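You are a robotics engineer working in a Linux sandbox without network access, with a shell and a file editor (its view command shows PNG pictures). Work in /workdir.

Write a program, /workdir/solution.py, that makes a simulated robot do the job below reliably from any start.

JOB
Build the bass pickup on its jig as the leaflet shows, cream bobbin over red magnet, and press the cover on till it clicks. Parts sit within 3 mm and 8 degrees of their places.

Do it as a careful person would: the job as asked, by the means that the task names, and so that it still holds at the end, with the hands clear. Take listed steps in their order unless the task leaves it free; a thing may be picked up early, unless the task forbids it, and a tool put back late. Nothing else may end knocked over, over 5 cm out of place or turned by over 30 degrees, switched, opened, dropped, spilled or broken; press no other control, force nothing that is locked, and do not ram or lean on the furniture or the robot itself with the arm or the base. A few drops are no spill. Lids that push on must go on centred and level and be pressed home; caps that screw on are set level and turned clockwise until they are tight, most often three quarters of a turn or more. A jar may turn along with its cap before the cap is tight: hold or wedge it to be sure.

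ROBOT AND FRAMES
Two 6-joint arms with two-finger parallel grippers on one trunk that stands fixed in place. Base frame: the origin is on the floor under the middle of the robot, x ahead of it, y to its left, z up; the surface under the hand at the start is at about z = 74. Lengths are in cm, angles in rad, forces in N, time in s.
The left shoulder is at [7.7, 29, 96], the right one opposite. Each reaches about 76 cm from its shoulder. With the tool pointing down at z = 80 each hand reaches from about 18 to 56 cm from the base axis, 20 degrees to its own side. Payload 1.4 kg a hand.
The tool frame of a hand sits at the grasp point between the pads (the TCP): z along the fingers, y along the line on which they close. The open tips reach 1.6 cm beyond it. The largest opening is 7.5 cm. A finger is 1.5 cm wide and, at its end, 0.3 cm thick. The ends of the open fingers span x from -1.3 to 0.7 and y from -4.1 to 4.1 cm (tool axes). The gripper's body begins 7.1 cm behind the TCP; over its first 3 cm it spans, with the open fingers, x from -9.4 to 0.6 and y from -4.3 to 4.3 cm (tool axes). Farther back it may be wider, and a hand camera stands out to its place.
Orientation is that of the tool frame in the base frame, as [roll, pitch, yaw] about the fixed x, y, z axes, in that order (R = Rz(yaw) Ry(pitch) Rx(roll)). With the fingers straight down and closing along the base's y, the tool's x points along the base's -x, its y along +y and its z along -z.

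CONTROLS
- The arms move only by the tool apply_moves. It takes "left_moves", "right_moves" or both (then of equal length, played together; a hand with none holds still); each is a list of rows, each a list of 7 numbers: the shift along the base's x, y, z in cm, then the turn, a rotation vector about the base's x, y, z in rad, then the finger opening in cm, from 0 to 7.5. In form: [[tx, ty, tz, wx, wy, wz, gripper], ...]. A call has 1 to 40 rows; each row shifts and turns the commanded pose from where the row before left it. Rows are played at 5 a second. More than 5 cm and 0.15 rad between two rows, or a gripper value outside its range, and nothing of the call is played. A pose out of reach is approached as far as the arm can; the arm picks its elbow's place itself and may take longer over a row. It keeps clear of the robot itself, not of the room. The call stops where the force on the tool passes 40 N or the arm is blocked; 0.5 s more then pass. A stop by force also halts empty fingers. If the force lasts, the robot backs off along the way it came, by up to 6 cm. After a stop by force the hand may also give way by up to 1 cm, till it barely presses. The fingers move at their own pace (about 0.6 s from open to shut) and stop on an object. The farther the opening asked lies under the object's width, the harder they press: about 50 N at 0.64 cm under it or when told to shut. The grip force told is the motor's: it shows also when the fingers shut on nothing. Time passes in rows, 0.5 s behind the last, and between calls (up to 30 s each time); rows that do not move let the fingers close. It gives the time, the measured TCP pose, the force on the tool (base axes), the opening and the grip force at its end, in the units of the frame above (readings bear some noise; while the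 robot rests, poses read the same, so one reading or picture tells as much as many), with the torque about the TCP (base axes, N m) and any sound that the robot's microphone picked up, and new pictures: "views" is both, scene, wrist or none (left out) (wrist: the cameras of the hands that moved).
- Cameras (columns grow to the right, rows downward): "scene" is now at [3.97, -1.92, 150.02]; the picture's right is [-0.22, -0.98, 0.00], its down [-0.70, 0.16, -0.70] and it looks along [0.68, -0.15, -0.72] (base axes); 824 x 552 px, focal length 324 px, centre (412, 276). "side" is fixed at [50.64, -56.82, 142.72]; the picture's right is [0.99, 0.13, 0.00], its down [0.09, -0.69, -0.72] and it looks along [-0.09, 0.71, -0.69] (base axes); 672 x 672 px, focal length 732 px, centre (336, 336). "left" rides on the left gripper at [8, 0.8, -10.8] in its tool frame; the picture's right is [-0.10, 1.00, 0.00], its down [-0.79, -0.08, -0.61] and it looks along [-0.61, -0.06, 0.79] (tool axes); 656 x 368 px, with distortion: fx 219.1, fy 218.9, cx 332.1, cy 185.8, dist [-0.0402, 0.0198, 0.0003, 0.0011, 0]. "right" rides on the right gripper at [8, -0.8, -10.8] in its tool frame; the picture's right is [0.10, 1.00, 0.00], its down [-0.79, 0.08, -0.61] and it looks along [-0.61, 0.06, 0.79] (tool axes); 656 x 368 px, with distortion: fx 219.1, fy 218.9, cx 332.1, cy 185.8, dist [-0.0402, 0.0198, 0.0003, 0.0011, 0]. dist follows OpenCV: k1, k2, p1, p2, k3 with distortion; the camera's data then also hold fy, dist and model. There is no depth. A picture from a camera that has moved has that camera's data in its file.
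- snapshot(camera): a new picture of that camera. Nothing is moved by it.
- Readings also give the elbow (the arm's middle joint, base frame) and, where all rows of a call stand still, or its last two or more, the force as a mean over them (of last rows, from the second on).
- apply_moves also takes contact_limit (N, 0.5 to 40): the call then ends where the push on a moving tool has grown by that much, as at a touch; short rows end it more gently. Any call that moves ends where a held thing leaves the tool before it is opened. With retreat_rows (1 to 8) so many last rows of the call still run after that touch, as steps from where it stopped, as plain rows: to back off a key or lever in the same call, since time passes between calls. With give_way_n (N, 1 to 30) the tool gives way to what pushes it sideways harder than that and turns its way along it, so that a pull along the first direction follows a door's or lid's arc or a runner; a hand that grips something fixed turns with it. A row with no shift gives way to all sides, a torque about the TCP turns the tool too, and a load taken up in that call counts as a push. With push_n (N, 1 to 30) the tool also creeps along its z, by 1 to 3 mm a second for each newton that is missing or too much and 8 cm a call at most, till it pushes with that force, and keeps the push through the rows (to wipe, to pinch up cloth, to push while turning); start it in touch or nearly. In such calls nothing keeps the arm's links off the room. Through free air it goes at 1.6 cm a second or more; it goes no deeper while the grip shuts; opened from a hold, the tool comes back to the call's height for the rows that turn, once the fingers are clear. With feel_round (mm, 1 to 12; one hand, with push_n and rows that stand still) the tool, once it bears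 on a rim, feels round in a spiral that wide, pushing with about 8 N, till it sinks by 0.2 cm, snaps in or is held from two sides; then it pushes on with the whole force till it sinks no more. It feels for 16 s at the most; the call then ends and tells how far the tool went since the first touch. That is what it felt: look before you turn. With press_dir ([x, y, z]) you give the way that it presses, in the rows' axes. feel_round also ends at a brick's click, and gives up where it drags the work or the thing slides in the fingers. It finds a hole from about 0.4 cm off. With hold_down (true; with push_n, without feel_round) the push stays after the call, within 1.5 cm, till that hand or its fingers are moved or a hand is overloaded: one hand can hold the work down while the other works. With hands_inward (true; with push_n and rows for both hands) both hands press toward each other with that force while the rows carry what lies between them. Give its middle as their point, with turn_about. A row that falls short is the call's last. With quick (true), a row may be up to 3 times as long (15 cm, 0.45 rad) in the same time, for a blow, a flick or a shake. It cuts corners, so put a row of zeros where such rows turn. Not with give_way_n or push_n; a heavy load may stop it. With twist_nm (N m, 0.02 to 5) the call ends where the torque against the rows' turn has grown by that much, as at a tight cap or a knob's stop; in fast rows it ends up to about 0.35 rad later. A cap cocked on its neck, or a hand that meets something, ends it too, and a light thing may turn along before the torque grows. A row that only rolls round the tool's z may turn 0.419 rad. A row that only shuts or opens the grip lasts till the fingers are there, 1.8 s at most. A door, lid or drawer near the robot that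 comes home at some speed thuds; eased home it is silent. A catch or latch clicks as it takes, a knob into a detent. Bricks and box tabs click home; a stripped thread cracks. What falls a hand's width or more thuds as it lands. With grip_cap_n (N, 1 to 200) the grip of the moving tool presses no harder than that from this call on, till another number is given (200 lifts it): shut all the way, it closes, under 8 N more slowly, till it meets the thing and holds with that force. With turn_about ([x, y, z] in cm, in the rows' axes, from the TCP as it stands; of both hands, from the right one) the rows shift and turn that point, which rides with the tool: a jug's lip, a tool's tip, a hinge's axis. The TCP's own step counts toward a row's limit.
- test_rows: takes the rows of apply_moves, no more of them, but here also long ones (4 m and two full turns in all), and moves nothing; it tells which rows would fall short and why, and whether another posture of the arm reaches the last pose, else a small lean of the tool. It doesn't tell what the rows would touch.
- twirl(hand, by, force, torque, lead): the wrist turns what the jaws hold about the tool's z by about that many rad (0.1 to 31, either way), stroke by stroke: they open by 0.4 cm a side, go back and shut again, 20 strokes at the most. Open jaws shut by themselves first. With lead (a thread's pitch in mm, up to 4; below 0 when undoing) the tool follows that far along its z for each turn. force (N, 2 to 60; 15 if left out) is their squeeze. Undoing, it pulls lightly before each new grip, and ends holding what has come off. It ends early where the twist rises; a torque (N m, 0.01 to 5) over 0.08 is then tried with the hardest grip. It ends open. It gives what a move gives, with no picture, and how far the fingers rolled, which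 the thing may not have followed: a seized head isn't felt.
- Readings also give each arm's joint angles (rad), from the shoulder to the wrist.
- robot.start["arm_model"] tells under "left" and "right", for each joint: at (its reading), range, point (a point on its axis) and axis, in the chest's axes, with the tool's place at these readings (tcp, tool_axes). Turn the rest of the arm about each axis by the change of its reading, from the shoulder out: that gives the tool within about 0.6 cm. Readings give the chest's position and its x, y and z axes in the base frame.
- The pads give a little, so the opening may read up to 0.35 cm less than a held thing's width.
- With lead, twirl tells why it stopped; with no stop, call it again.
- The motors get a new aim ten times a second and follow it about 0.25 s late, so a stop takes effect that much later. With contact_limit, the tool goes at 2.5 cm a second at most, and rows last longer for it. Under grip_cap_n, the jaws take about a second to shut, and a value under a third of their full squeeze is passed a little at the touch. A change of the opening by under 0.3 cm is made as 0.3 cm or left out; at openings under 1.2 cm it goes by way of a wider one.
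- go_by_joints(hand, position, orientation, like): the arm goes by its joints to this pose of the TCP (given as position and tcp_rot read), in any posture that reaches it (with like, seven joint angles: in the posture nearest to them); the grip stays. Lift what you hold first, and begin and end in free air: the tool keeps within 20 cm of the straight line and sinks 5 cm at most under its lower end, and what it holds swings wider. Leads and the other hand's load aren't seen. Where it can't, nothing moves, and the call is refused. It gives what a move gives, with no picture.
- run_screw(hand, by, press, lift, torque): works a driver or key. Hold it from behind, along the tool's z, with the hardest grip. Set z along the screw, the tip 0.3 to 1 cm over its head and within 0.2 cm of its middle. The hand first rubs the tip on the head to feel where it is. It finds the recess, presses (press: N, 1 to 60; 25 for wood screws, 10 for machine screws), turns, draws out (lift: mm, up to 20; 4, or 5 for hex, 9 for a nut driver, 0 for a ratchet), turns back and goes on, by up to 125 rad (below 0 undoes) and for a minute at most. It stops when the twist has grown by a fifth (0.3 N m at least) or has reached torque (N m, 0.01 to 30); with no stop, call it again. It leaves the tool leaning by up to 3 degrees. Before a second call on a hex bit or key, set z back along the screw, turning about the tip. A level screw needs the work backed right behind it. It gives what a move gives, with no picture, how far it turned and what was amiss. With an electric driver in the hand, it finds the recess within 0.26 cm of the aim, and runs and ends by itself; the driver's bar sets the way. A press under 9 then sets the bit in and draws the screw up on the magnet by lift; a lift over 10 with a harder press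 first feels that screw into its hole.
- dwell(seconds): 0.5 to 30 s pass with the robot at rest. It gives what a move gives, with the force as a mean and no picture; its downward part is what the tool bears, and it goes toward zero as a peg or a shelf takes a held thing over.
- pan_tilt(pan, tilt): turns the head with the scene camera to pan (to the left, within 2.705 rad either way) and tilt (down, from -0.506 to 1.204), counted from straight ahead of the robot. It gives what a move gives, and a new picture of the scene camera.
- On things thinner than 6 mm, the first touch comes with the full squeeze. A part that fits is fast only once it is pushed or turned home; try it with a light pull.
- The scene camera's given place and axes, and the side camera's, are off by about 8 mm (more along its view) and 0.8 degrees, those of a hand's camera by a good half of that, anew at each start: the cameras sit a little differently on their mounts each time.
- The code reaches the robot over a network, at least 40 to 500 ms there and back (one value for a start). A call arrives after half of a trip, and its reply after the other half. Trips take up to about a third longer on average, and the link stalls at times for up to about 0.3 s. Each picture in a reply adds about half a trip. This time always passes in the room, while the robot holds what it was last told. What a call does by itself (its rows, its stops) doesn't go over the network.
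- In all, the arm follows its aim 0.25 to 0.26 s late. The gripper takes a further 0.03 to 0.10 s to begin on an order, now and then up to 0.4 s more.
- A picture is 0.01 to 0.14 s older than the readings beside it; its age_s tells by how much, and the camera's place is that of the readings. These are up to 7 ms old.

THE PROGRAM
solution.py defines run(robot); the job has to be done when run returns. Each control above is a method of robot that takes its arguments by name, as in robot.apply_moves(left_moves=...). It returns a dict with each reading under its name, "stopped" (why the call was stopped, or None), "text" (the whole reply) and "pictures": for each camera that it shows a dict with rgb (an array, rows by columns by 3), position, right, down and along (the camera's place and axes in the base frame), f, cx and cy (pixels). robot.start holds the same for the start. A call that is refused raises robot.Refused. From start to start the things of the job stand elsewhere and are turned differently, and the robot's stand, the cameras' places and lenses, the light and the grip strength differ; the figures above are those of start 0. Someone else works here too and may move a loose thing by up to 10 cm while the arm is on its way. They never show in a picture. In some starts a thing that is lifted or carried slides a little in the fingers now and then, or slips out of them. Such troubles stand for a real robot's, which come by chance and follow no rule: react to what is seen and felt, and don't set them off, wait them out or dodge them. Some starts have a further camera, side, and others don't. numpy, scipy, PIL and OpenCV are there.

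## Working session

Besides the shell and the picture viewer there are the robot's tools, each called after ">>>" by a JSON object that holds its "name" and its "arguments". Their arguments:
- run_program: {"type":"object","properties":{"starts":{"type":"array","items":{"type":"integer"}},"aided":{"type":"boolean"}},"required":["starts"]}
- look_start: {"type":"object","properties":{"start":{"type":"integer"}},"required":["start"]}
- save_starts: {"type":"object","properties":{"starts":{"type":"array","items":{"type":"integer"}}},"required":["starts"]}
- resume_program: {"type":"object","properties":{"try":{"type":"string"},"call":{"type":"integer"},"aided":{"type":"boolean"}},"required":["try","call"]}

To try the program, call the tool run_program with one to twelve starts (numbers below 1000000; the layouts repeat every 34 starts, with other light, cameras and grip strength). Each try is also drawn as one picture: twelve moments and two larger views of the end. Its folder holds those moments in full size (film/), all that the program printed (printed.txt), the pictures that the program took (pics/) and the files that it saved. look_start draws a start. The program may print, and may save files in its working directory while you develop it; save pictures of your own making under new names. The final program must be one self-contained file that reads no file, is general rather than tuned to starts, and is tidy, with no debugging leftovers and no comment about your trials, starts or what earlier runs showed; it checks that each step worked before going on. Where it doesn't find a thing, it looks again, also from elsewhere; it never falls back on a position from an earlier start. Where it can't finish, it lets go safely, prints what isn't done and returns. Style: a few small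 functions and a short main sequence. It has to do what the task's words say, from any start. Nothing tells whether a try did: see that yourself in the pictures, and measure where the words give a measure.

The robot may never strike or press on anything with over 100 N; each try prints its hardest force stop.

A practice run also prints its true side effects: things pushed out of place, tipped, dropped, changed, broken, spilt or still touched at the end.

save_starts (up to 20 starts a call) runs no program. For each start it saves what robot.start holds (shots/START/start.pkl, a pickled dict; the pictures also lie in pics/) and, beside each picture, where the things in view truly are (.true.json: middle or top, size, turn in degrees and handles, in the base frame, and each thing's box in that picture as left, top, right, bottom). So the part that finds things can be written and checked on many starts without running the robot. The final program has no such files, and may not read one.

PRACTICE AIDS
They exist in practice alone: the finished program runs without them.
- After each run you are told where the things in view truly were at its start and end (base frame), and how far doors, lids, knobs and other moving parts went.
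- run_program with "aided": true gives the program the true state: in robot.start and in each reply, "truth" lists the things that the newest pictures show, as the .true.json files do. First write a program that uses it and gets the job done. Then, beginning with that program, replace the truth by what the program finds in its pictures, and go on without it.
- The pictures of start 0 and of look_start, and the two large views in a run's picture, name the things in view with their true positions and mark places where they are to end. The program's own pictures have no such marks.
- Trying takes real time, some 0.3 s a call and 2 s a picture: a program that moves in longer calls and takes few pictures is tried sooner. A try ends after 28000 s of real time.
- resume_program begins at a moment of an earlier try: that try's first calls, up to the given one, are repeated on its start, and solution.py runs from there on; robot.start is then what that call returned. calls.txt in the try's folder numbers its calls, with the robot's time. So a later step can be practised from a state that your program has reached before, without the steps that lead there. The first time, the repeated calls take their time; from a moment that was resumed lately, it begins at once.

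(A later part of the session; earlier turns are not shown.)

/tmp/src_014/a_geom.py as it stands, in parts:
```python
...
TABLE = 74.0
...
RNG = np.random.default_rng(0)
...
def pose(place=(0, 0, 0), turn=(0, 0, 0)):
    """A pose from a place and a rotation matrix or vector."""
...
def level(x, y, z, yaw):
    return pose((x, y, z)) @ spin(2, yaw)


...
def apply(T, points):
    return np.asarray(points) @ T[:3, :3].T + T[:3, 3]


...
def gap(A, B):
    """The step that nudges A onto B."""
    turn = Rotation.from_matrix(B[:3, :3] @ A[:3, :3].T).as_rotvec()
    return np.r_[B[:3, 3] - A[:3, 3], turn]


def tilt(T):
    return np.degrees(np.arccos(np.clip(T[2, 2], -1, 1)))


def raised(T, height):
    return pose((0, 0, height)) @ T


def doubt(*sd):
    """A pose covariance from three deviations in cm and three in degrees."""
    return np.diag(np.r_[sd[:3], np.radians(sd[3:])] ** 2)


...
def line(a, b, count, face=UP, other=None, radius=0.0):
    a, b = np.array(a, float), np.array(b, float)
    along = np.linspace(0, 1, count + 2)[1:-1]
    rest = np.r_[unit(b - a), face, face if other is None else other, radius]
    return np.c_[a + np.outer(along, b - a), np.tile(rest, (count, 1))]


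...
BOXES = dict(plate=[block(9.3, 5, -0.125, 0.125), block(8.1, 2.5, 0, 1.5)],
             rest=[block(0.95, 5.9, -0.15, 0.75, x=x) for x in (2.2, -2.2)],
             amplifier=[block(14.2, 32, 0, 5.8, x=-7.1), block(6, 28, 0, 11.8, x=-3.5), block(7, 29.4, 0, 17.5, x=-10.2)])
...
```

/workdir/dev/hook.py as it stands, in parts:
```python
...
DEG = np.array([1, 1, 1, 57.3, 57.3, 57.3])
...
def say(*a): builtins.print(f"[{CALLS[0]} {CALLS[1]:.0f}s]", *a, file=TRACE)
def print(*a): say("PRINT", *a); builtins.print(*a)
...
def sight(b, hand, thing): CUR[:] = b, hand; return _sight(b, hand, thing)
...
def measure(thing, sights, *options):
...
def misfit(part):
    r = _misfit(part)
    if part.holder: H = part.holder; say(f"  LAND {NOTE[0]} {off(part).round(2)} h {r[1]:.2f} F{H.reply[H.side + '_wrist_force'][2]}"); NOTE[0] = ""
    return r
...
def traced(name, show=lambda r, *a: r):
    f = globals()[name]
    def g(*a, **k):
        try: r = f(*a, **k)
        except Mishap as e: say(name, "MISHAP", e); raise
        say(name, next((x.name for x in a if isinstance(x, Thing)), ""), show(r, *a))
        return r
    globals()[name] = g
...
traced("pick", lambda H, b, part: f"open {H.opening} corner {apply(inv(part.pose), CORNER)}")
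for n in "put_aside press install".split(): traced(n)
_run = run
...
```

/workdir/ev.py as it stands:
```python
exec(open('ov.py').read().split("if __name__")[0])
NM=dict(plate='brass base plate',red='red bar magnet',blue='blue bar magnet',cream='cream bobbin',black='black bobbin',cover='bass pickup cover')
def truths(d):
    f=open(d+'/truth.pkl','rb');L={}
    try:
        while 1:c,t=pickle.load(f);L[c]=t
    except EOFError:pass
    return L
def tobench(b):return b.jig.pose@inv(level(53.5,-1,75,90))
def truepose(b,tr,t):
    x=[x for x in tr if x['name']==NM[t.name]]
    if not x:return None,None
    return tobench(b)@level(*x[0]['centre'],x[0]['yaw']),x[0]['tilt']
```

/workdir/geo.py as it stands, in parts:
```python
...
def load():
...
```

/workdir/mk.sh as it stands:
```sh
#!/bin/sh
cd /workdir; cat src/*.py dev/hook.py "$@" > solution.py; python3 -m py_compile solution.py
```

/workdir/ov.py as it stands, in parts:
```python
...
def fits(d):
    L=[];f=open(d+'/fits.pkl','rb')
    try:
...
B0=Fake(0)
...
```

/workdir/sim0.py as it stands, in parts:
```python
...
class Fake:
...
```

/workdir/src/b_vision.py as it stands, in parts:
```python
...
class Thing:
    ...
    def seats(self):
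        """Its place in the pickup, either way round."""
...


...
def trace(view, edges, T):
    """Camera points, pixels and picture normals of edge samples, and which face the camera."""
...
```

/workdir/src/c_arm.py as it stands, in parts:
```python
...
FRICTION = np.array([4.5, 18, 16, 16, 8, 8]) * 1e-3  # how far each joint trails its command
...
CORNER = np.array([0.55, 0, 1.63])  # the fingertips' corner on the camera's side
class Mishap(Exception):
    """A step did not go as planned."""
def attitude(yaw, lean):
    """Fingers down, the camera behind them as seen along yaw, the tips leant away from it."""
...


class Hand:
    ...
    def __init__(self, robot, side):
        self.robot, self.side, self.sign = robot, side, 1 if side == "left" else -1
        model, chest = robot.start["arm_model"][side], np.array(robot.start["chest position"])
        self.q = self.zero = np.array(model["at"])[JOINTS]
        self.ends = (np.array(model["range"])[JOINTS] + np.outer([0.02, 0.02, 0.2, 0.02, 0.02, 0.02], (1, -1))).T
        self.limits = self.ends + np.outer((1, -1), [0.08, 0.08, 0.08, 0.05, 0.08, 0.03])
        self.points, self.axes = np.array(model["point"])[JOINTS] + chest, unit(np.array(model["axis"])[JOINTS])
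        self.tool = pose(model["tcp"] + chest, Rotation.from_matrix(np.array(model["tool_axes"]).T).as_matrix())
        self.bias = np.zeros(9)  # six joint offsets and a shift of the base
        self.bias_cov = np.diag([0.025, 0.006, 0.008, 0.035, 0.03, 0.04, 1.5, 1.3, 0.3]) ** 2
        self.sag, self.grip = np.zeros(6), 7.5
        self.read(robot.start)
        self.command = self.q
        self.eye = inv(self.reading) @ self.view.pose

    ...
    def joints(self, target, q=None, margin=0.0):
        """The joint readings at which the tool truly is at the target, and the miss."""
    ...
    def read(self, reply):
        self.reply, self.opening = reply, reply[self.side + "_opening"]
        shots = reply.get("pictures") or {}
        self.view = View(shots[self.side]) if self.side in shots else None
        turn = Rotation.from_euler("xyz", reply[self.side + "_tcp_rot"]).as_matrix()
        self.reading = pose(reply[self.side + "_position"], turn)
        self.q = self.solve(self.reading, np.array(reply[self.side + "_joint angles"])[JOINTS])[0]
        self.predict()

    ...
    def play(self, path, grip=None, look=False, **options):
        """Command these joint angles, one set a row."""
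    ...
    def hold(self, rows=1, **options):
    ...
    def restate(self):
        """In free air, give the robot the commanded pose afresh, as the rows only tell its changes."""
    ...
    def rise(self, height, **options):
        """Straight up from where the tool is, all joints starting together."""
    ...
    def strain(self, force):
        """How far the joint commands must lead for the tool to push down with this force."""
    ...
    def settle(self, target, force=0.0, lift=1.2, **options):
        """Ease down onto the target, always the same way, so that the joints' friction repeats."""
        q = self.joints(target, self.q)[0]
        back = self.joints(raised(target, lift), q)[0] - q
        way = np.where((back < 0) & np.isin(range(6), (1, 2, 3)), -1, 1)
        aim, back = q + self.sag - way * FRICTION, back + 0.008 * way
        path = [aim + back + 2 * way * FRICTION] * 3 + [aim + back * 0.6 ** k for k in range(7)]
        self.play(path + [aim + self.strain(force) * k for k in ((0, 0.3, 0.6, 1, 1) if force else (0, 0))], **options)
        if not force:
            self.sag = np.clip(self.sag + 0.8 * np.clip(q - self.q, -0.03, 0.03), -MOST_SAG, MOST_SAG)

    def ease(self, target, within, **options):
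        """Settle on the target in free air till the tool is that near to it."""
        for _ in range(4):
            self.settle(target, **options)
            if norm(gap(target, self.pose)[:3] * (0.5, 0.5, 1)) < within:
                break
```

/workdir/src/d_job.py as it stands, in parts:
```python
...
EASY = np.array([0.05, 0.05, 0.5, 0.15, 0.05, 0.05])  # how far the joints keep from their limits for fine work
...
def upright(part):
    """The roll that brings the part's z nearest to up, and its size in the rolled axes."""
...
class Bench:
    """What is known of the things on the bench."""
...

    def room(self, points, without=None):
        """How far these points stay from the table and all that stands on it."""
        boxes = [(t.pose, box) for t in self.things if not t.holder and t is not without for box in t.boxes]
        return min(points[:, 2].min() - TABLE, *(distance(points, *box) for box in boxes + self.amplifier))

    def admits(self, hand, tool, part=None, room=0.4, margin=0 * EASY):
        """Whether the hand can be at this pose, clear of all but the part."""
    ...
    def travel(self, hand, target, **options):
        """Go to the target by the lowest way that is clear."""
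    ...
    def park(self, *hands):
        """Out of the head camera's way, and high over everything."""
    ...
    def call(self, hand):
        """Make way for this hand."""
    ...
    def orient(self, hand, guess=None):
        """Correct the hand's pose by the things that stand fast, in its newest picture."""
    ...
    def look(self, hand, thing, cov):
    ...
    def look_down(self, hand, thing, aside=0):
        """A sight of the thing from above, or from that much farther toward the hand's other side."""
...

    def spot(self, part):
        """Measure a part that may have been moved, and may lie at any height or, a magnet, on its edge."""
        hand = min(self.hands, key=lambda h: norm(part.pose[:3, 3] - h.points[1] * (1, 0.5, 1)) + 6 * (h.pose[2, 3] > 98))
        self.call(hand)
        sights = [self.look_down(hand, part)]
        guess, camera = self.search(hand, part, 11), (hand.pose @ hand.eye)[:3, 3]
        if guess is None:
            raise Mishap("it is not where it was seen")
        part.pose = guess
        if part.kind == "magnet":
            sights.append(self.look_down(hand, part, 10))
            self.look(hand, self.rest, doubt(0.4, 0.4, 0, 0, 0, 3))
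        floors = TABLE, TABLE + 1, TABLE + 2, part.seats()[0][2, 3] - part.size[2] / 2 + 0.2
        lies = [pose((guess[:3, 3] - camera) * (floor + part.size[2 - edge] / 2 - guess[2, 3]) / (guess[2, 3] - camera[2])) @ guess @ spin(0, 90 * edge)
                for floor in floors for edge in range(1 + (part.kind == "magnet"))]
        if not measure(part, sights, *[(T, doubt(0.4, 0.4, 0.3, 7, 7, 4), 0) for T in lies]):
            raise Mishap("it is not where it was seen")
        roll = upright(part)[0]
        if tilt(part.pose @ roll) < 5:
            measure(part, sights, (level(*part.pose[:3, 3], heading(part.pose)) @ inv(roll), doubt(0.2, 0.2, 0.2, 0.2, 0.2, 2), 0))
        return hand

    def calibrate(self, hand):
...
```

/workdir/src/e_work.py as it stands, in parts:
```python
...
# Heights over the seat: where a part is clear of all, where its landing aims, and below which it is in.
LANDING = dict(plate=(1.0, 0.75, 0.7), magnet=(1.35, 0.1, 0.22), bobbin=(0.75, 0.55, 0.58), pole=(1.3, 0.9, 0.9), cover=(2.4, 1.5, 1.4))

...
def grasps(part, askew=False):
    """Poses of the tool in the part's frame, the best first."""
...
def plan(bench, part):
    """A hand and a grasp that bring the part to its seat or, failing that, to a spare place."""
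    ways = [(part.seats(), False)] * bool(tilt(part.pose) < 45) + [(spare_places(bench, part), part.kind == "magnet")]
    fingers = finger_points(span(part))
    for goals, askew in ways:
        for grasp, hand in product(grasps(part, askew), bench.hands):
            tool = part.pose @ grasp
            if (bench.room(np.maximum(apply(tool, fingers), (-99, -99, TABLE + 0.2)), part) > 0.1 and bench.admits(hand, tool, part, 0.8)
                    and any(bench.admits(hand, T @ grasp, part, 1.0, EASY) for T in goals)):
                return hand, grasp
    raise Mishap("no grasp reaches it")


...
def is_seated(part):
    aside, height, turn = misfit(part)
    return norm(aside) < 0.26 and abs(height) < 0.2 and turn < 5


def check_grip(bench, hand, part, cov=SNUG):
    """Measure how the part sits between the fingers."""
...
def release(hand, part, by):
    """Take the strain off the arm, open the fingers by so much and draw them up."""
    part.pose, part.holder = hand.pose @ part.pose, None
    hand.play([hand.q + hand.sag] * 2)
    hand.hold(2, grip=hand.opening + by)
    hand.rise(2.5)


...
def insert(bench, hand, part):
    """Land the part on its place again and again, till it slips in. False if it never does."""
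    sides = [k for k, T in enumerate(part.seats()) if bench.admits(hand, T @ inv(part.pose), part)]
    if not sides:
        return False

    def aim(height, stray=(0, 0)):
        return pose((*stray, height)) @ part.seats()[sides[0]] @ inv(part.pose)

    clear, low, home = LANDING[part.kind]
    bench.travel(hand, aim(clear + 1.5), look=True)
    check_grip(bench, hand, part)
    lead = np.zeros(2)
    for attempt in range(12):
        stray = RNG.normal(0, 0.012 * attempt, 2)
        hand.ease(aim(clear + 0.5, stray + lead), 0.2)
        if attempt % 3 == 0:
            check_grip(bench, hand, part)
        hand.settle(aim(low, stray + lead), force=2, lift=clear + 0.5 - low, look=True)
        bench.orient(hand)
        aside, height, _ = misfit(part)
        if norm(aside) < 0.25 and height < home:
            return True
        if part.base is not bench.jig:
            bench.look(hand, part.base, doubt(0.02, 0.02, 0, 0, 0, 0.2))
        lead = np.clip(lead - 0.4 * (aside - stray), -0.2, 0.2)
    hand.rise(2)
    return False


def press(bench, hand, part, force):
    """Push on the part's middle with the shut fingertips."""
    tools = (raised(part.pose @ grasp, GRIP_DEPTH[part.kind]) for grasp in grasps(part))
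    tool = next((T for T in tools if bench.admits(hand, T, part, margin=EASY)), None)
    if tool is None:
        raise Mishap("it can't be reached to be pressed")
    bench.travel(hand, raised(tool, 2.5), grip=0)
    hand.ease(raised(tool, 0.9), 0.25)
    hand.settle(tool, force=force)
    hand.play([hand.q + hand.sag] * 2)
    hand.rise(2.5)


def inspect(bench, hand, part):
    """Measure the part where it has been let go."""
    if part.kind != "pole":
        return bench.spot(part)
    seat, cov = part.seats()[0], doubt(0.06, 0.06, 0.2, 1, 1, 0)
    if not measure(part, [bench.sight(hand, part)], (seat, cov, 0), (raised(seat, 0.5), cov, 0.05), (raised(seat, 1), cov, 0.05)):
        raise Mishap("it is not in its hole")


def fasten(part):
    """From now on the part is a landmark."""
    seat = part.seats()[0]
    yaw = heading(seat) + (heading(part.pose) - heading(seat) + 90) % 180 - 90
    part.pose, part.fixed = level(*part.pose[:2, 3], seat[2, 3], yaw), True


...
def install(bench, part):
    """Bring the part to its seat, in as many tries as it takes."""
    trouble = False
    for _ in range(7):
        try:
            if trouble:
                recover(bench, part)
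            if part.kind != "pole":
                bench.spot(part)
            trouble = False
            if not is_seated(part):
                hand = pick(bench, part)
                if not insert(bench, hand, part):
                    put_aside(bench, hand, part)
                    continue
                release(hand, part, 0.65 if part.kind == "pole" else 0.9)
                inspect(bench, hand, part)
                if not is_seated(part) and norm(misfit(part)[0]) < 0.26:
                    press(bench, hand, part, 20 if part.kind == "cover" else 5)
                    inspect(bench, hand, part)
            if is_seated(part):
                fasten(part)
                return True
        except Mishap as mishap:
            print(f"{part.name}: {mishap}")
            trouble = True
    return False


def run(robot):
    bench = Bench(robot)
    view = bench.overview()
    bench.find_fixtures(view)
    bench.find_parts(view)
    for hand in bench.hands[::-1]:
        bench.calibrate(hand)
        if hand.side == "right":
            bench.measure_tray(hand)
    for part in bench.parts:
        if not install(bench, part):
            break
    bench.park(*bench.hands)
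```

```bash
cd /workdir && cat > mkstate.py <<'E'
# mkstate.py run:start call -> dev/state.py
exec(open('ev.py').read())
import base64,zlib
run,st=sys.argv[1].split(':');d=f'runs/{run}_start{st}';c=int(sys.argv[2]);L=[s for s in fits(d) if s['call']<=c]
S=Fake(int(st)).start if os.path.exists(f'shots/{st}') else B0.start
def plain(x):
    if isinstance(x,np.ndarray):return x.tolist()
    if isinstance(x,dict):return {k:plain(v) for k,v in x.items()}
    if isinstance(x,(list,tuple)):return [plain(v) for v in x]
    if isinstance(x,np.generic):return x.item()
    return x
D=dict(model=S['arm_model'],chest=S['chest position'],hands={s['side']:s['after'] for s in L},things=L[-1]['after']['things'])
open('dev/state.py','w').write('STATE = '+repr(plain(D))+'''
def restore(robot):
    r = robot.pan_tilt(pan=0, tilt=1.0)
    class R: start = dict(r, arm_model=STATE["model"], pictures={s: r["pictures"]["scene"] for s in ("left", "right")}, **{"chest position": STATE["chest"]})
    b = Bench(R); b.robot = robot
    for h in b.hands:
        x = STATE["hands"][h.side]; h.robot = robot
        h.eye, h.bias, h.bias_cov, h.sag = (np.array(x[k]) for k in ("eye", "bias", "bias_cov", "sag"))
        h.read(r); h.command = h.q + h.sag; h.grip = min(h.opening, 7.5)
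    for t, (n, k, p, hd, fx) in zip(b.things, STATE["things"]):
        t.pose, t.fixed, t.holder, t.match = np.array(p), fx, hd and b.hands[hd == "right"], 0.6
        if t.holder: t.holder.grip = 0
    b.amplifier = [(b.jig.pose @ inv(level(53.5, -1, 75, 90)) @ pose((52.4, 41, TABLE)), box) for box in BOXES["amplifier"]]
    return b
''')
E
python3 mkstate.py 015:8 392
cat > dev/x3.py <<'E'
def rep(hand, tag, ref):
    r = hand.reply
    say(tag, "d", gap(ref, hand.pose) * DEG, "F", r[hand.side + "_wrist_force"], "T", r[hand.side + "_torque"], [(t["name"][:9], t["centre"], t["foot_top_z"]) for t in r.get("truth", []) if "cover" in t["name"]])
def _run(robot):
    bench = restore(robot)
    part = bench.parts[-1]
    fasten(part)
    hand = bench.hands[1]
    hand.restate()
    bench.look_down(hand, part)
    tool = next(T for T in (raised(part.pose, 1.05 + 0.1) @ attitude(-90, lean) @ pose(-CORNER) for lean in range(10, 50, 3)) if bench.admits(hand, T, part, margin=EASY))
    say("lean", 180 - tilt(tool), np.degrees(hand.joints(tool)[0]), hand.strain(30))
    bench.travel(hand, raised(tool, 2.5), grip=0, look=True); bench.orient(hand)
    hand.ease(raised(tool, 0.9), 0.15, look=True); bench.orient(hand)
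    hand.settle(tool, force=2, look=True); rep(hand, 2, tool)
    base = hand.command - hand.strain(2)
    for f in (6, 10, 14, 18, 22, 26, 30, 34):
        try: hand.play(np.linspace(hand.command, base + hand.strain(f), 4)[[1, 2, 3, 3, 3]], look=True)
        except Mishap as e: say("MISHAP", e); break
        finally: rep(hand, f, tool)
        if "click" in hand.reply["text"]: break
    hand.play(np.linspace(hand.command, hand.q + hand.sag, 5)[1:]); rep(hand, "off", tool)
    hand.rise(2.5, look=True); rep(hand, "up", tool)
    part.fixed = False
    bench.spot(part)
    bench.park(*bench.hands)
E
./mk.sh dev/state.py dev/x3.py
```

```text
(no output)
```

>>> {"name": "resume_program", "arguments": {"try": "015_start8", "call": 392, "aided": true}}

```text
start 8: the program ran to its end; ended at 1002 s after 20 calls; force stops 1, the hardest at 40 N; side effects: none; picture: runs/016_start8/film.png
truly, at the start (base frame, cm): brass base plate middle [44.0, 14.2, 76.0], turned -90.0 degrees; red bar magnet middle [50.9, 14.2, 75.2], turned -90.0 degrees; cream bobbin middle [39.4, 1.7, 74.6], turned -83.0 degrees; blue bar magnet middle [55.1, 14.2, 75.2], turned -90.0 degrees; black bobbin middle [44.2, -8.2, 74.6], turned -96.0 degrees; pole piece middle [48.6, -14.1, 75.5], turned -90.0 degrees; pole piece middle [48.6, -17.9, 75.5], turned -90.0 degrees; pole piece middle [52.2, -14.1, 75.5], turned -90.0 degrees; pole piece middle [52.2, -17.9, 75.5], turned -90.0 degrees; pole piece middle [55.8, -14.1, 75.5], turned -90.0 degrees; pole piece middle [55.8, -17.9, 75.5], turned -90.0 degrees; pole piece middle [59.4, -14.1, 75.5], turned -90.0 degrees; pole piece middle [59.4, -17.9, 75.5], turned -90.0 degrees; bass pickup cover middle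 [61.1, 15.3, 75.0], turned -69.0 degrees; thumb nut middle [42.1, 27.9, 89.7], turned -90.0 degrees; rectifier valve middle [42.1, 32.0, 82.6], turned -90.0 degrees
truly, at the end (base frame, cm): brass base plate middle [53.5, -1.0, 76.8], turned -90.0 degrees; red bar magnet middle [52.4, -1.1, 76.5], turned 90.0 degrees; cream bobbin middle [52.3, -1.0, 77.4], turned -90.0 degrees; blue bar magnet middle [54.6, -1.1, 76.5], turned -90.0 degrees; black bobbin middle [54.5, -1.0, 77.4], turned -90.0 degrees; pole piece middle [54.6, 0.0, 77.7], turned -91.0 degrees; pole piece middle [54.6, 1.9, 77.7], turned -90.0 degrees; pole piece middle [54.5, -4.0, 77.7], turned -90.0 degrees; pole piece middle [54.5, -2.0, 77.7], turned -90.0 degrees; pole piece middle [52.4, 0.0, 77.7], turned -90.0 degrees; pole piece middle [52.4, 1.9, 77.7], turned -90.0 degrees; pole piece middle [52.3, -4.0, 77.7], turned -90.0 degrees; pole piece middle [52.4, -2.0, 77.7], turned -90.0 degrees; bass pickup cover middle [53.5, -1.0, 77.3], turned -90.0 degrees; thumb nut middle [42.1, 27.9, 89.7], turned -90.0 degrees; valve cage middle [42.1, 38.0, 86.0], turned -90.0 degrees
truly, parts that move: amplifier tone knob turns from -135 (shut) to 135 (open) degrees: -135 at the start, -135 to -135 on the way, -135 at the end
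```

```bash
cd /workdir; grep -v '^  File\|^    \|cal ' runs/016_start8/trace.txt | cut -c1-330
```

```text
[4 968s] lean 25.0 [ 33.36  62.26  51.01  45.36 103.88  33.81] [-0.    0.19  0.11  0.13  0.01 -0.  ]
[7 978s] 2 d [-0.07 -0.04 -0.09 -0.    0.15  0.09] F [0.9, 0.9, 3.1] T [-0.02, 0.04, -0.02] [('bass pick', [53.5, -1.0, 77.4], [76.4, 78.4])]
[8 980s] 6 d [-0.13 -0.04 -0.22 -0.04  0.33  0.24] F [-0.5, 1.2, 9.0] T [-0.01, -0.02, 0.0] [('bass pick', [53.5, -1.0, 77.4], [76.4, 78.4])]
[9 981s] 10 d [-0.2  -0.02 -0.31 -0.04  0.44  0.47] F [-2.1, -1.3, 11.5] T [-0.02, -0.03, -0.03] [('bass pick', [53.5, -1.0, 77.4], [76.4, 78.4])]
[10 983s] 14 d [-0.24 -0.01 -0.42 -0.13  0.73  0.53] F [-1.1, -0.8, 15.4] T [-0.05, -0.01, 0.0] [('bass pick', [53.5, -1.0, 77.4], [76.4, 78.4])]
[11 984s] 18 d [-0.33 -0.02 -0.53 -0.27  0.96  0.58] F [-2.6, -0.2, 19.7] T [-0.02, -0.02, 0.0] [('bass pick', [53.5, -1.0, 77.4], [76.4, 78.4])]
[12 986s]   ! apply_moves None heard: snap
[12 986s] 22 d [-0.61 -0.16 -0.89 -0.5   1.5   0.63] F [-0.9, 0.0, 23.6] T [0.0, -0.01, -0.01] [('bass pick', [53.5, -1.0, 77.3], [76.3, 78.3])]
[13 988s] 26 d [-0.69 -0.18 -1.   -0.6   1.67  0.82] F [-1.5, 1.2, 25.6] T [-0.01, -0.02, 0.01] [('bass pick', [53.5, -1.0, 77.3], [76.3, 78.3])]
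[14 989s]   ! apply_moves stopped in row 5 (right hand): the arm was blocked (hand on something outside); the commanded pose is now the measured one stopped in row 5 (right hand): the arm was blocked (hand on something outside); the commanded pose is now the measured one
[14 989s] MISHAP stopped in row 5 (right hand): the arm was blocked (hand on something outside); the commanded pose is now the measured one
[14 989s] 30 d [-0.14  0.06 -0.23  0.01  0.38  0.61] F [-0.8, 0.1, 6.1] T [-0.01, 0.06, -0.02] [('bass pick', [53.5, -1.0, 77.3], [76.3, 78.3])]
[15 990s] off d [-0.15  0.15 -0.16 -0.18  0.56  0.51] F [-2.1, -1.9, 1.4] T [0.03, -0.03, -0.02] [('bass pick', [53.5, -1.0, 77.3], [76.3, 78.3])]
[16 992s] up d [-0.76 -0.23  1.39 -1.36  2.4   0.52] F [-1.4, -0.3, -1.1] T [0.01, -0.05, -0.02] [('bass pick', [53.5, -1.0, 77.3], [76.3, 78.3])]
[18 996s]   r cover 0.54#3(0.69) [0.72/398 dh 0.06] d 0.91/4.0 OFF[ 0.11  0.01 -0.01  0.56  3.31  0.92]
[18 996s]   r cover 0.55#0  d 0.22/3.5 OFF[-0.09 -0.07  0.06 -0.05  0.02  0.02]
[20 1002s] END cpu 1 pics {'left': 0, 'right': 13, 'scene': 1}
```

```bash
cd /workdir && cp -r src /tmp/src_015 && cat t10.py && python3 - <<'E'
import re
def sub(f,a,b,n=1):
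    s=open(f).read();assert s.count(a)>=1,(f,a);open(f,'w').write(s.replace(a,b) if n==0 else s.replace(a,b,n))
A,D,W='src/c_arm.py','src/d_job.py','src/e_work.py'
sub(A,"self.sag, self.grip = np.zeros(6), 7.5","self.sag, self.way, self.grip = np.zeros(6), np.zeros(6), 7.5")
sub(A,"""        way = np.where((back < 0) & np.isin(range(6), (1, 2, 3)), -1, 1)
""","""        way = self.way = np.where((back < 0) & np.isin(range(6), (1, 2, 3)), -1, 1)
""")
sub(A,"""    def ease(self, target, within, **options):
        \"\"\"Settle on the target in free air till the tool is that near to it.\"\"\"
        for _ in range(4):
            self.settle(target, **options)
            if norm(gap(target, self.pose)[:3] * (0.5, 0.5, 1)) < within:
                break
""","""    def relax(self):
        \"\"\"After settling on something, stop pushing but stay there.\"\"\"
        self.play(np.linspace(self.command, self.q + self.sag - self.way * FRICTION, 3)[1:])

    def ease(self, target, within, **options):
        \"\"\"Settle on the target in free air till the tool is about that near to it.\"\"\"
        for tolerance in within * np.array([1, 1, 1.2, 1.5, 2]):
            self.settle(target, **options)
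            if norm(gap(target, self.pose)[:3] * (0.6, 0.6, 1)) < tolerance:
                return
        raise Mishap("the hand does not get where it should")
""")
sub(D,"""    def room(self, points, without=None):
        \"\"\"How far these points stay from the table and all that stands on it.\"\"\"
        boxes = [(t.pose, box) for t in self.things if not t.holder and t is not without for box in t.boxes]""",
"""    def room(self, points, *without):
        \"\"\"How far these points stay from the table and all that stands on it.\"\"\"
        boxes = [(t.pose, box) for t in self.things if not t.holder and t not in without for box in t.boxes]""")
sub(D,"""    def spot(self, part):
        \"\"\"Measure a part that may have been moved, and may lie at any height or, a magnet, on its edge.\"\"\"
        hand = min(self.hands, key=lambda h: norm(part.pose[:3, 3] - h.points[1] * (1, 0.5, 1)) + 6 * (h.pose[2, 3] > 98))
        self.call(hand)
        sights = [self.look_down(hand, part)]
""","""    def spot(self, part, *sights):
        \"\"\"Measure a part that may have been moved, and may lie at any height or, a magnet, on its edge.\"\"\"
        hand = min(self.hands, key=lambda h: norm(part.pose[:3, 3] - h.points[1] * (1, 0.5, 1)) + 6 * (h.pose[2, 3] > 98))
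        self.call(hand)
        sights = [*sights, self.look_down(hand, part)]
""")
sub(D,"""        if part.kind == "magnet":
            sights.append""","""        if part.kind == "magnet" and len(sights) == 1:
            sights.append""")
sub(D,"""inv(roll), doubt(0.2, 0.2, 0.2, 0.2, 0.2, 2), 0))
        return hand
""","""inv(roll), doubt(0.2, 0.2, 0.2, 0.2, 0.2, 2), 0))
""")
sub(D,"        if tilt(part.pose @ roll) < 5:","        if tilt(part.pose @ roll) < 4:")
sub(W,"cover=(2.4, 1.5, 1.4))","cover=(2.4, 1.3, 1.4))")
sub(W,"""    for goals, askew in ways:
        for grasp, hand in product(grasps(part, askew), bench.hands):
            tool = part.pose @ grasp
            if (bench.room(np.maximum(apply(tool, fingers), (-99, -99, TABLE + 0.2)), part) > 0.1 and bench.admits(hand, tool, part, 0.8)
""","""    for margin, (goals, askew) in product((0.8 * EASY, 0 * EASY), ways):
        for grasp, hand in product(grasps(part, askew), bench.hands):
            tool = part.pose @ grasp
            if (bench.room(np.maximum(apply(tool, fingers), (-99, -99, TABLE + 0.2)), part, part.base) > 0.1
                    and bench.admits(hand, tool, part, 0.8, margin)
""")
sub(W,"""    hand.play([hand.q + hand.sag] * 2)
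    hand.hold(2, grip=hand.opening + by)
    hand.rise(2.5)
""","""    hand.relax()
    hand.hold(2, grip=hand.opening + by)
    hand.rise(2.5)
""")
sub(W,"""    sides = [k for k, T in enumerate(part.seats()) if bench.admits(hand, T @ inv(part.pose), part)]
    if not sides:
        return False
""","""    sides = [k for k, T in enumerate(part.seats()) if bench.admits(hand, T @ inv(part.pose), part, margin=0.7 * EASY)]
    if not sides or part.kind == "magnet" and apply(upright(part)[0] @ inv(part.pose), CORNER)[2] < -9:
        return False
""")
E
```

```text
exec(open('sim0.py').read())
import time,sys
from PIL import Image
NM=dict(plate='brass base plate',red='red bar magnet',blue='blue bar magnet',cream='cream bobbin',black='black bobbin',cover='bass pickup cover')
def setup(n):
    b=Bench(Fake(n));tr=[]
    for cam in('scene','side','left','right'):tr+=json.load(open(f'shots/{n}/pics/000_{cam}.true.json'))['things']
    tr={t['name']:t for t in tr}
    b.jig.pose=level(53.5,-1,75,90);b.tray.pose=level(54,-16,74.575,0)
    b.amplifier=[(pose((52.5,41,74)),x) for x in BOXES['amplifier']];b.rest.pose=level(52.7,14.25,74.15,90)
    for pole, place in zip(b.poles, product((-5.4, -1.8, 1.8, 5.4), (-1.9, 1.9), [0.925])):pole.pose = level(*apply(b.tray.pose, place),25)
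    for p in b.parts:
        if p.name in NM:
            t=tr[NM[p.name]];p.pose=level(*t['centre'],t['yaw']);p.tl=t['tilt']
            if p.kind=='plate':p.pose[2,3]=75.325
            if t['tilt']>60:p.pose=p.pose@spin(0,90)
    return b
def desc(part,H,g):
    if H is None:return 'NONE'
    T=part.pose@g;c=apply(g,CORNER)
    return f"{H.side[0]}{180-tilt(T):.0f}/{c[0]:.1f}/{np.degrees(np.arctan2(-T[0,1],T[1,1])):.0f}"
if __name__=='__main__':
  for n in range(int(sys.argv[1]),34,2):
    b=setup(n);s='';t0=time.time()
    for p in b.parts:
        if p.kind in sys.argv[2:]:
            try:H,g=plan(b,p)
            except Mishap:H,g=None,None
            direct=H is not None and tilt(p.pose)<45 and any(b.admits(H,T@g,p,1,EASY) for T in p.seats())
            s+=f" {p.name[:3]} {desc(p,H,g)}{'' if direct else '*'}"
        p.pose=p.seats()[0];p.fixed=True
    print(n,s,round(time.time()-t0),flush=True)
```

```bash
cd /workdir && python3 - <<'E'
def sub(f,a,b,n=1):
    s=open(f).read();assert s.count(a)>=1,(f,a);open(f,'w').write(s.replace(a,b) if n==0 else s.replace(a,b,n))
W='src/e_work.py'
sub(W,"""    if not sides or part.kind == "magnet" and apply(upright(part)[0] @ inv(part.pose), CORNER)[2] < -9:
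        return False
""","""    if not sides or part.kind == "magnet" and apply(inv(part.pose), CORNER)[2] < -0.28:
        return False
""")
s=open(W).read()
i,j=s.index('    lead = np.zeros(2)\n'),s.index('def fasten')
s=s[:i]+'''    lead = np.zeros(2)
    for attempt in range(12):
        stray = RNG.normal(0, 0.012 * attempt, 2)
        hand.ease(aim(clear + 0.5, stray + lead), 0.2)
        if attempt % 3 == 0 or part.kind != "pole":
            check_grip(bench, hand, part)
        hand.settle(aim(low, stray + lead), force=2, lift=clear + 0.5 - low, look=True)
        bench.orient(hand)
        aside, height, _ = misfit(part)
        if height < home and norm(aside * (1.8 if part.kind == "magnet" else 1, 1)) < 0.25:
            return True
        if part.base is not bench.jig:
            bench.look(hand, part.base, doubt(0.02, 0.02, 0, 0, 0, 0.2))
        lead = np.clip(lead - 0.4 * (aside - stray), -0.2, 0.2)
    hand.rise(2)
    return False


def press(bench, part, force, along=0.0):
    """Push on the part's top with the shut fingertips, harder and harder up to that force. True at a click."""
    top = part.pose @ pose((along, 0, part.size[2] / 2 + 0.1))
    hands = sorted(bench.hands, key=lambda hand: hand.pose[2, 3])
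    tools = ((hand, top @ attitude(yaw, lean) @ pose(-CORNER)) for hand, lean, yaw in product(hands, range(20, 45, 4), (90, -90)))
    hand, tool = next((way for way in tools if bench.admits(*way, part, margin=EASY)), (None, None))
    if hand is None:
        raise Mishap("it can't be reached to be pressed")
    bench.call(hand)
    bench.travel(hand, raised(tool, 2.5), grip=0, look=True)
    bench.orient(hand)
    hand.ease(raised(tool, 0.9), 0.15)
    hand.settle(tool, force=2)
    for _ in range(2, force, 2):
        hand.play([hand.command + hand.strain(2)] * 2)
        if hand.clicked:
            break
    hand.relax()
    hand.rise(2.5)
    return hand


def inspect(bench, hand, part):
    """Measure the part where it has been let go."""
    if part.kind != "pole":
        return bench.spot(part, *[bench.sight(hand, part)] * (part.kind == "magnet"))
    seat, cov = part.seats()[0], doubt(0.06, 0.06, 0.2, 1, 1, 0)
    if not measure(part, [bench.sight(hand, part)], (seat, cov, 0), (raised(seat, 0.5), cov, 0.05), (raised(seat, 1), cov, 0.05)):
        raise Mishap("it is not in its hole")


'''+s[j:]
open(W,'w').write(s)
sub(W,"""                if not is_seated(part) and norm(misfit(part)[0]) < 0.26:
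                    press(bench, hand, part, 20 if part.kind == "cover" else 5)
                    inspect(bench, hand, part)
""","""                if not is_seated(part) and norm(misfit(part)[0]) < 0.26 and part.kind != "magnet":
                    inspect(bench, press(bench, part, 6), part)
""")
sub(W,"""        if not install(bench, part):
            break
""","""        if not install(bench, part):
            break
    else:
        for along in (0, 2, -2):
            if press(bench, part, 28, along).clicked:
                break
""")
sub(W,"""    return norm(aside) < 0.26 and abs(height) < 0.2 and turn < 5""","""    return norm(aside) < 0.26 and abs(height) < (0.45 if part.kind == "cover" else 0.2) and turn < 5""")
A='src/c_arm.py'
sub(A,"""        self.reply, self.opening = reply, reply[self.side + "_opening"]
""","""        self.reply, self.opening = reply, reply[self.side + "_opening"]
        self.clicked |= any(line.startswith("heard") and ("snap" in line or "click" in line) for line in reply["text"].split("\\n"))
""")
sub(A,"self.sag, self.way, self.grip = np.zeros(6), np.zeros(6), 7.5","self.sag, self.way, self.grip, self.clicked = np.zeros(6), np.zeros(6), 7.5, False")
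sub(A,"self.play(np.linspace(self.command, self.q + self.sag - self.way * FRICTION, 3)[1:])","self.play(np.linspace(self.command, self.q + self.sag - self.way * FRICTION, 4)[1:])")
sub('dev/hook.py','for n in "put_aside press install".split(): traced(n)','for n in "put_aside install".split(): traced(n)\ntraced("press", lambda H, *a: (H.side, H.clicked))')
E
python3 -c "
import pickle;s=pickle.load(open('shots/0/start.pkl','rb'));print(list(s), s['text'][:80])"; grep -h 'heard' runs/01*/trace.txt | cut -c1-150 | sort | uniq -c | head; (python3 t10.py 0 magnet cover plate bobbin > /tmp/p0 & python3 t10.py 1 magnet cover plate bobbin > /tmp/p1; wait; sort -n /tmp/p0 /tmp/p1)
```

```text
['stopped', 'text', 'time', 'left_position', 'left_tcp_rot', 'left_wrist_force', 'left_torque', 'left_opening', 'left_grasp_force', 'left_joint angles', 'left_elbow', 'right_position', 'right_tcp_rot', 'right_wrist_force', 'right_torque', 'right_opening', 'right_grasp_force', 'right_joint angles', 'right_elbow', 'chest position', 'chest axes', 'head pan, tilt', 'pictures', 'arm_model'] time: 0.0
left_position: [30.4, 12.57, 96.52]
left_tcp_rot: [3.138, -0.025, 3.13
      1 [12 986s]   ! apply_moves None heard: snap
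      1 [169 481s]   ! apply_moves None right hand out of reach, approached as far as the arm can: row 18 (row 18: joint 4 at its end (1 is at the shoulder); 
0  pla r35/0.0/90 red l15/-1.8/94* blu l30/0.0/-84* cre r30/0.0/73 bla r40/0.0/77 cov l38/0.0/-19 2
1  pla r35/0.0/90 red l19/0.0/97 blu l40/0.0/-92 cre r30/0.0/113 bla r40/0.0/86 cov l38/0.0/-19 2
2  pla r35/0.0/90 red l30/1.2/85 blu l40/0.0/-92 cre r30/0.0/68 bla r40/0.0/99 cov l38/0.0/14 1
3  pla r35/0.0/90 red l10/0.0/94* blu l30/0.0/-90* cre r30/0.0/78 bla r40/0.0/110 cov l38/0.0/-14 3
4  pla r35/0.0/90 red l15/0.0/91* blu l40/0.0/-89 cre r30/0.0/71 bla r40/0.0/-54 cov l38/0.0/-35 2
5  pla r35/0.0/90 red l20/0.0/90* blu l40/0.0/-88 cre r30/0.0/81 bla r40/0.0/92 cov l38/0.0/-5 3
6  pla r35/0.0/90 red l10/0.0/-86* blu l40/0.0/-92 cre r30/0.0/102 bla r40/0.0/104 cov l38/0.0/-19 1
7  pla r35/0.0/90 red l15/0.0/93* blu l10/0.0/95* cre r30/0.0/77 bla r40/0.0/102 cov l38/0.0/14 5
8  pla r35/0.0/90 red l20/0.0/90* blu l40/0.0/-90 cre r30/0.0/97 bla r40/0.0/84 cov l38/0.0/0 3
9  pla r35/0.0/90 red l25/0.0/86* blu l40/-0.6/-91 cre r30/0.0/84 bla r40/0.0/90 cov l38/0.0/-16 2
10  pla r35/0.0/90 red l15/-1.2/92* blu l25/0.0/-99* cre r30/0.0/76 bla r40/0.0/82 cov l38/0.0/-17 3
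11  pla r35/0.0/90 red r35/1.2/84 blu l25/0.0/-81* cre r30/0.0/91 bla r40/0.0/68 cov l38/0.0/-10 2
12  pla r35/0.0/90 red l10/0.0/94* blu l40/0.0/-93 cre r30/0.0/111 bla r40/0.0/64 cov l38/0.0/-17 3
13  pla r35/0.0/90 red r35/1.8/88 blu l30/1.2/-83* cre r30/0.0/89 bla r40/0.0/112 cov l38/0.0/16 1
14  pla r35/0.0/90 red l15/0.0/91* blu l40/0.0/-89 cre r30/0.0/83 bla r40/0.0/105 cov l43/0.0/1 3
15  pla r35/0.0/90 red l35/0.0/82 blu l40/0.0/-90 cre r30/0.0/85 bla r40/0.0/122 cov l38/0.0/-7 1
16  pla r35/0.0/90 red l20/0.0/90* blu l13/0.0/-74* cre r30/0.0/112 bla r40/0.0/111 cov l38/0.0/-20 7
17  pla r35/0.0/90 red l5/0.0/95* blu l40/0.0/-94 cre r30/0.0/71 bla r40/0.0/109 cov l38/0.0/26 2
18  pla r35/0.0/90 red l25/0.0/87* blu l30/0.6/-90* cre r30/0.0/-58 bla r40/0.0/91 cov l38/0.0/-7 4
19  pla r35/0.0/90 red l30/0.0/80 blu l40/0.0/-95 cre r30/0.0/100 bla r40/0.0/83 cov l38/0.0/17 1
20  pla r35/0.0/90 red l20/0.0/87* blu l30/0.0/-88* cre r30/0.0/109 bla r40/0.0/-58 cov l38/0.0/28 3
21  pla r35/0.0/90 red l20/0.0/90* blu l40/0.0/-90 cre r30/0.0/103 bla r40/0.0/73 cov l38/0.0/20 2
22  pla r35/0.0/90 red l30/0.0/-97 blu l40/0.0/-92 cre r30/0.0/76 bla r40/0.0/96 cov l38/0.0/10 1
23  pla r35/0.0/90 red l15/0.0/90* blu l45/1.2/-88 cre r30/0.0/91 bla r40/0.0/86 cov l38/0.0/-12 2
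24  pla r35/0.0/90 red l15/-1.8/96* blu l40/0.0/-93 cre r30/0.0/86 bla r40/0.0/88 cov l38/0.0/-19 2
25  pla r35/0.0/90 red l15/0.0/92* blu l40/0.0/-90 cre r30/0.0/84 bla r40/0.0/60 cov l38/0.0/-48 3
26  pla r35/0.0/90 red l20/-0.6/90* blu l5/0.0/102* cre r30/0.0/98 bla r40/0.0/71 cov l38/0.0/-17 3
27  pla r35/0.0/90 red l30/0.0/89* blu l40/0.0/-90 cre r30/0.0/73 bla r40/0.0/79 cov l38/0.0/-22 1
28  pla r35/0.0/90 red l10/0.0/93* blu l13/-1.2/-63* cre r30/0.0/78 bla r40/0.0/84 cov l38/0.0/-21 5
29  pla r35/0.0/90 red l15/-1.8/96* blu l30/0.0/-88* cre r30/0.0/80 bla r40/0.0/98 cov l38/0.0/-34 2
30  pla r35/0.0/90 red r30/0.0/98 blu l30/0.0/89* cre r30/0.0/99 bla r40/0.0/-53 cov l38/0.0/10 1
31  pla r35/0.0/90 red l30/1.2/82 blu l45/1.8/-93 cre r30/0.0/58 bla r40/0.0/85 cov l38/0.0/-32 1
32  pla r35/0.0/90 red l35/0.0/77 blu l40/0.0/-90 cre r30/0.0/106 bla r40/0.0/86 cov l38/0.0/9 1
33  pla r35/0.0/90 red l20/0.0/89* blu l30/0.0/-85* cre r30/0.0/67 bla r40/0.0/-54 cov l38/0.0/-20 4
```

```bash
cd /workdir && python3 - <<'E'
def sub(f,a,b,n=1):
    s=open(f).read();assert s.count(a)>=1,(f,a);open(f,'w').write(s.replace(a,b) if n==0 else s.replace(a,b,n))
sub('src/e_work.py',"""    hand.settle(tool, force=2)
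    for _ in""","""    hand.clicked = False
    hand.settle(tool, force=2)
    for _ in""")
E
./mk.sh
cat > sm.sh <<'E'
#!/bin/bash
# summary of a run: per start the events that matter
for d in runs/$1_start*; do echo "== $d $(grep END $d/trace.txt | cut -c1-40)"
awk '/LAND/{n++} /\] pick [a-z]* open/{p++} /\] install [a-z]* (True|False)/{printf "%s%s(%d,%d) ", substr($4,1,3), ($5=="True"?"":"-FAIL"), p, n; n=0; p=0} /\] press /{printf "press%s%s ", $5,$6} END{print ""}' $d/trace.txt
grep -E 'PRINT|heard|Error' $d/trace.txt | cut -c1-130 | head -${2:-8}; done
E
chmod +x sm.sh
```

```text
(no output)
```

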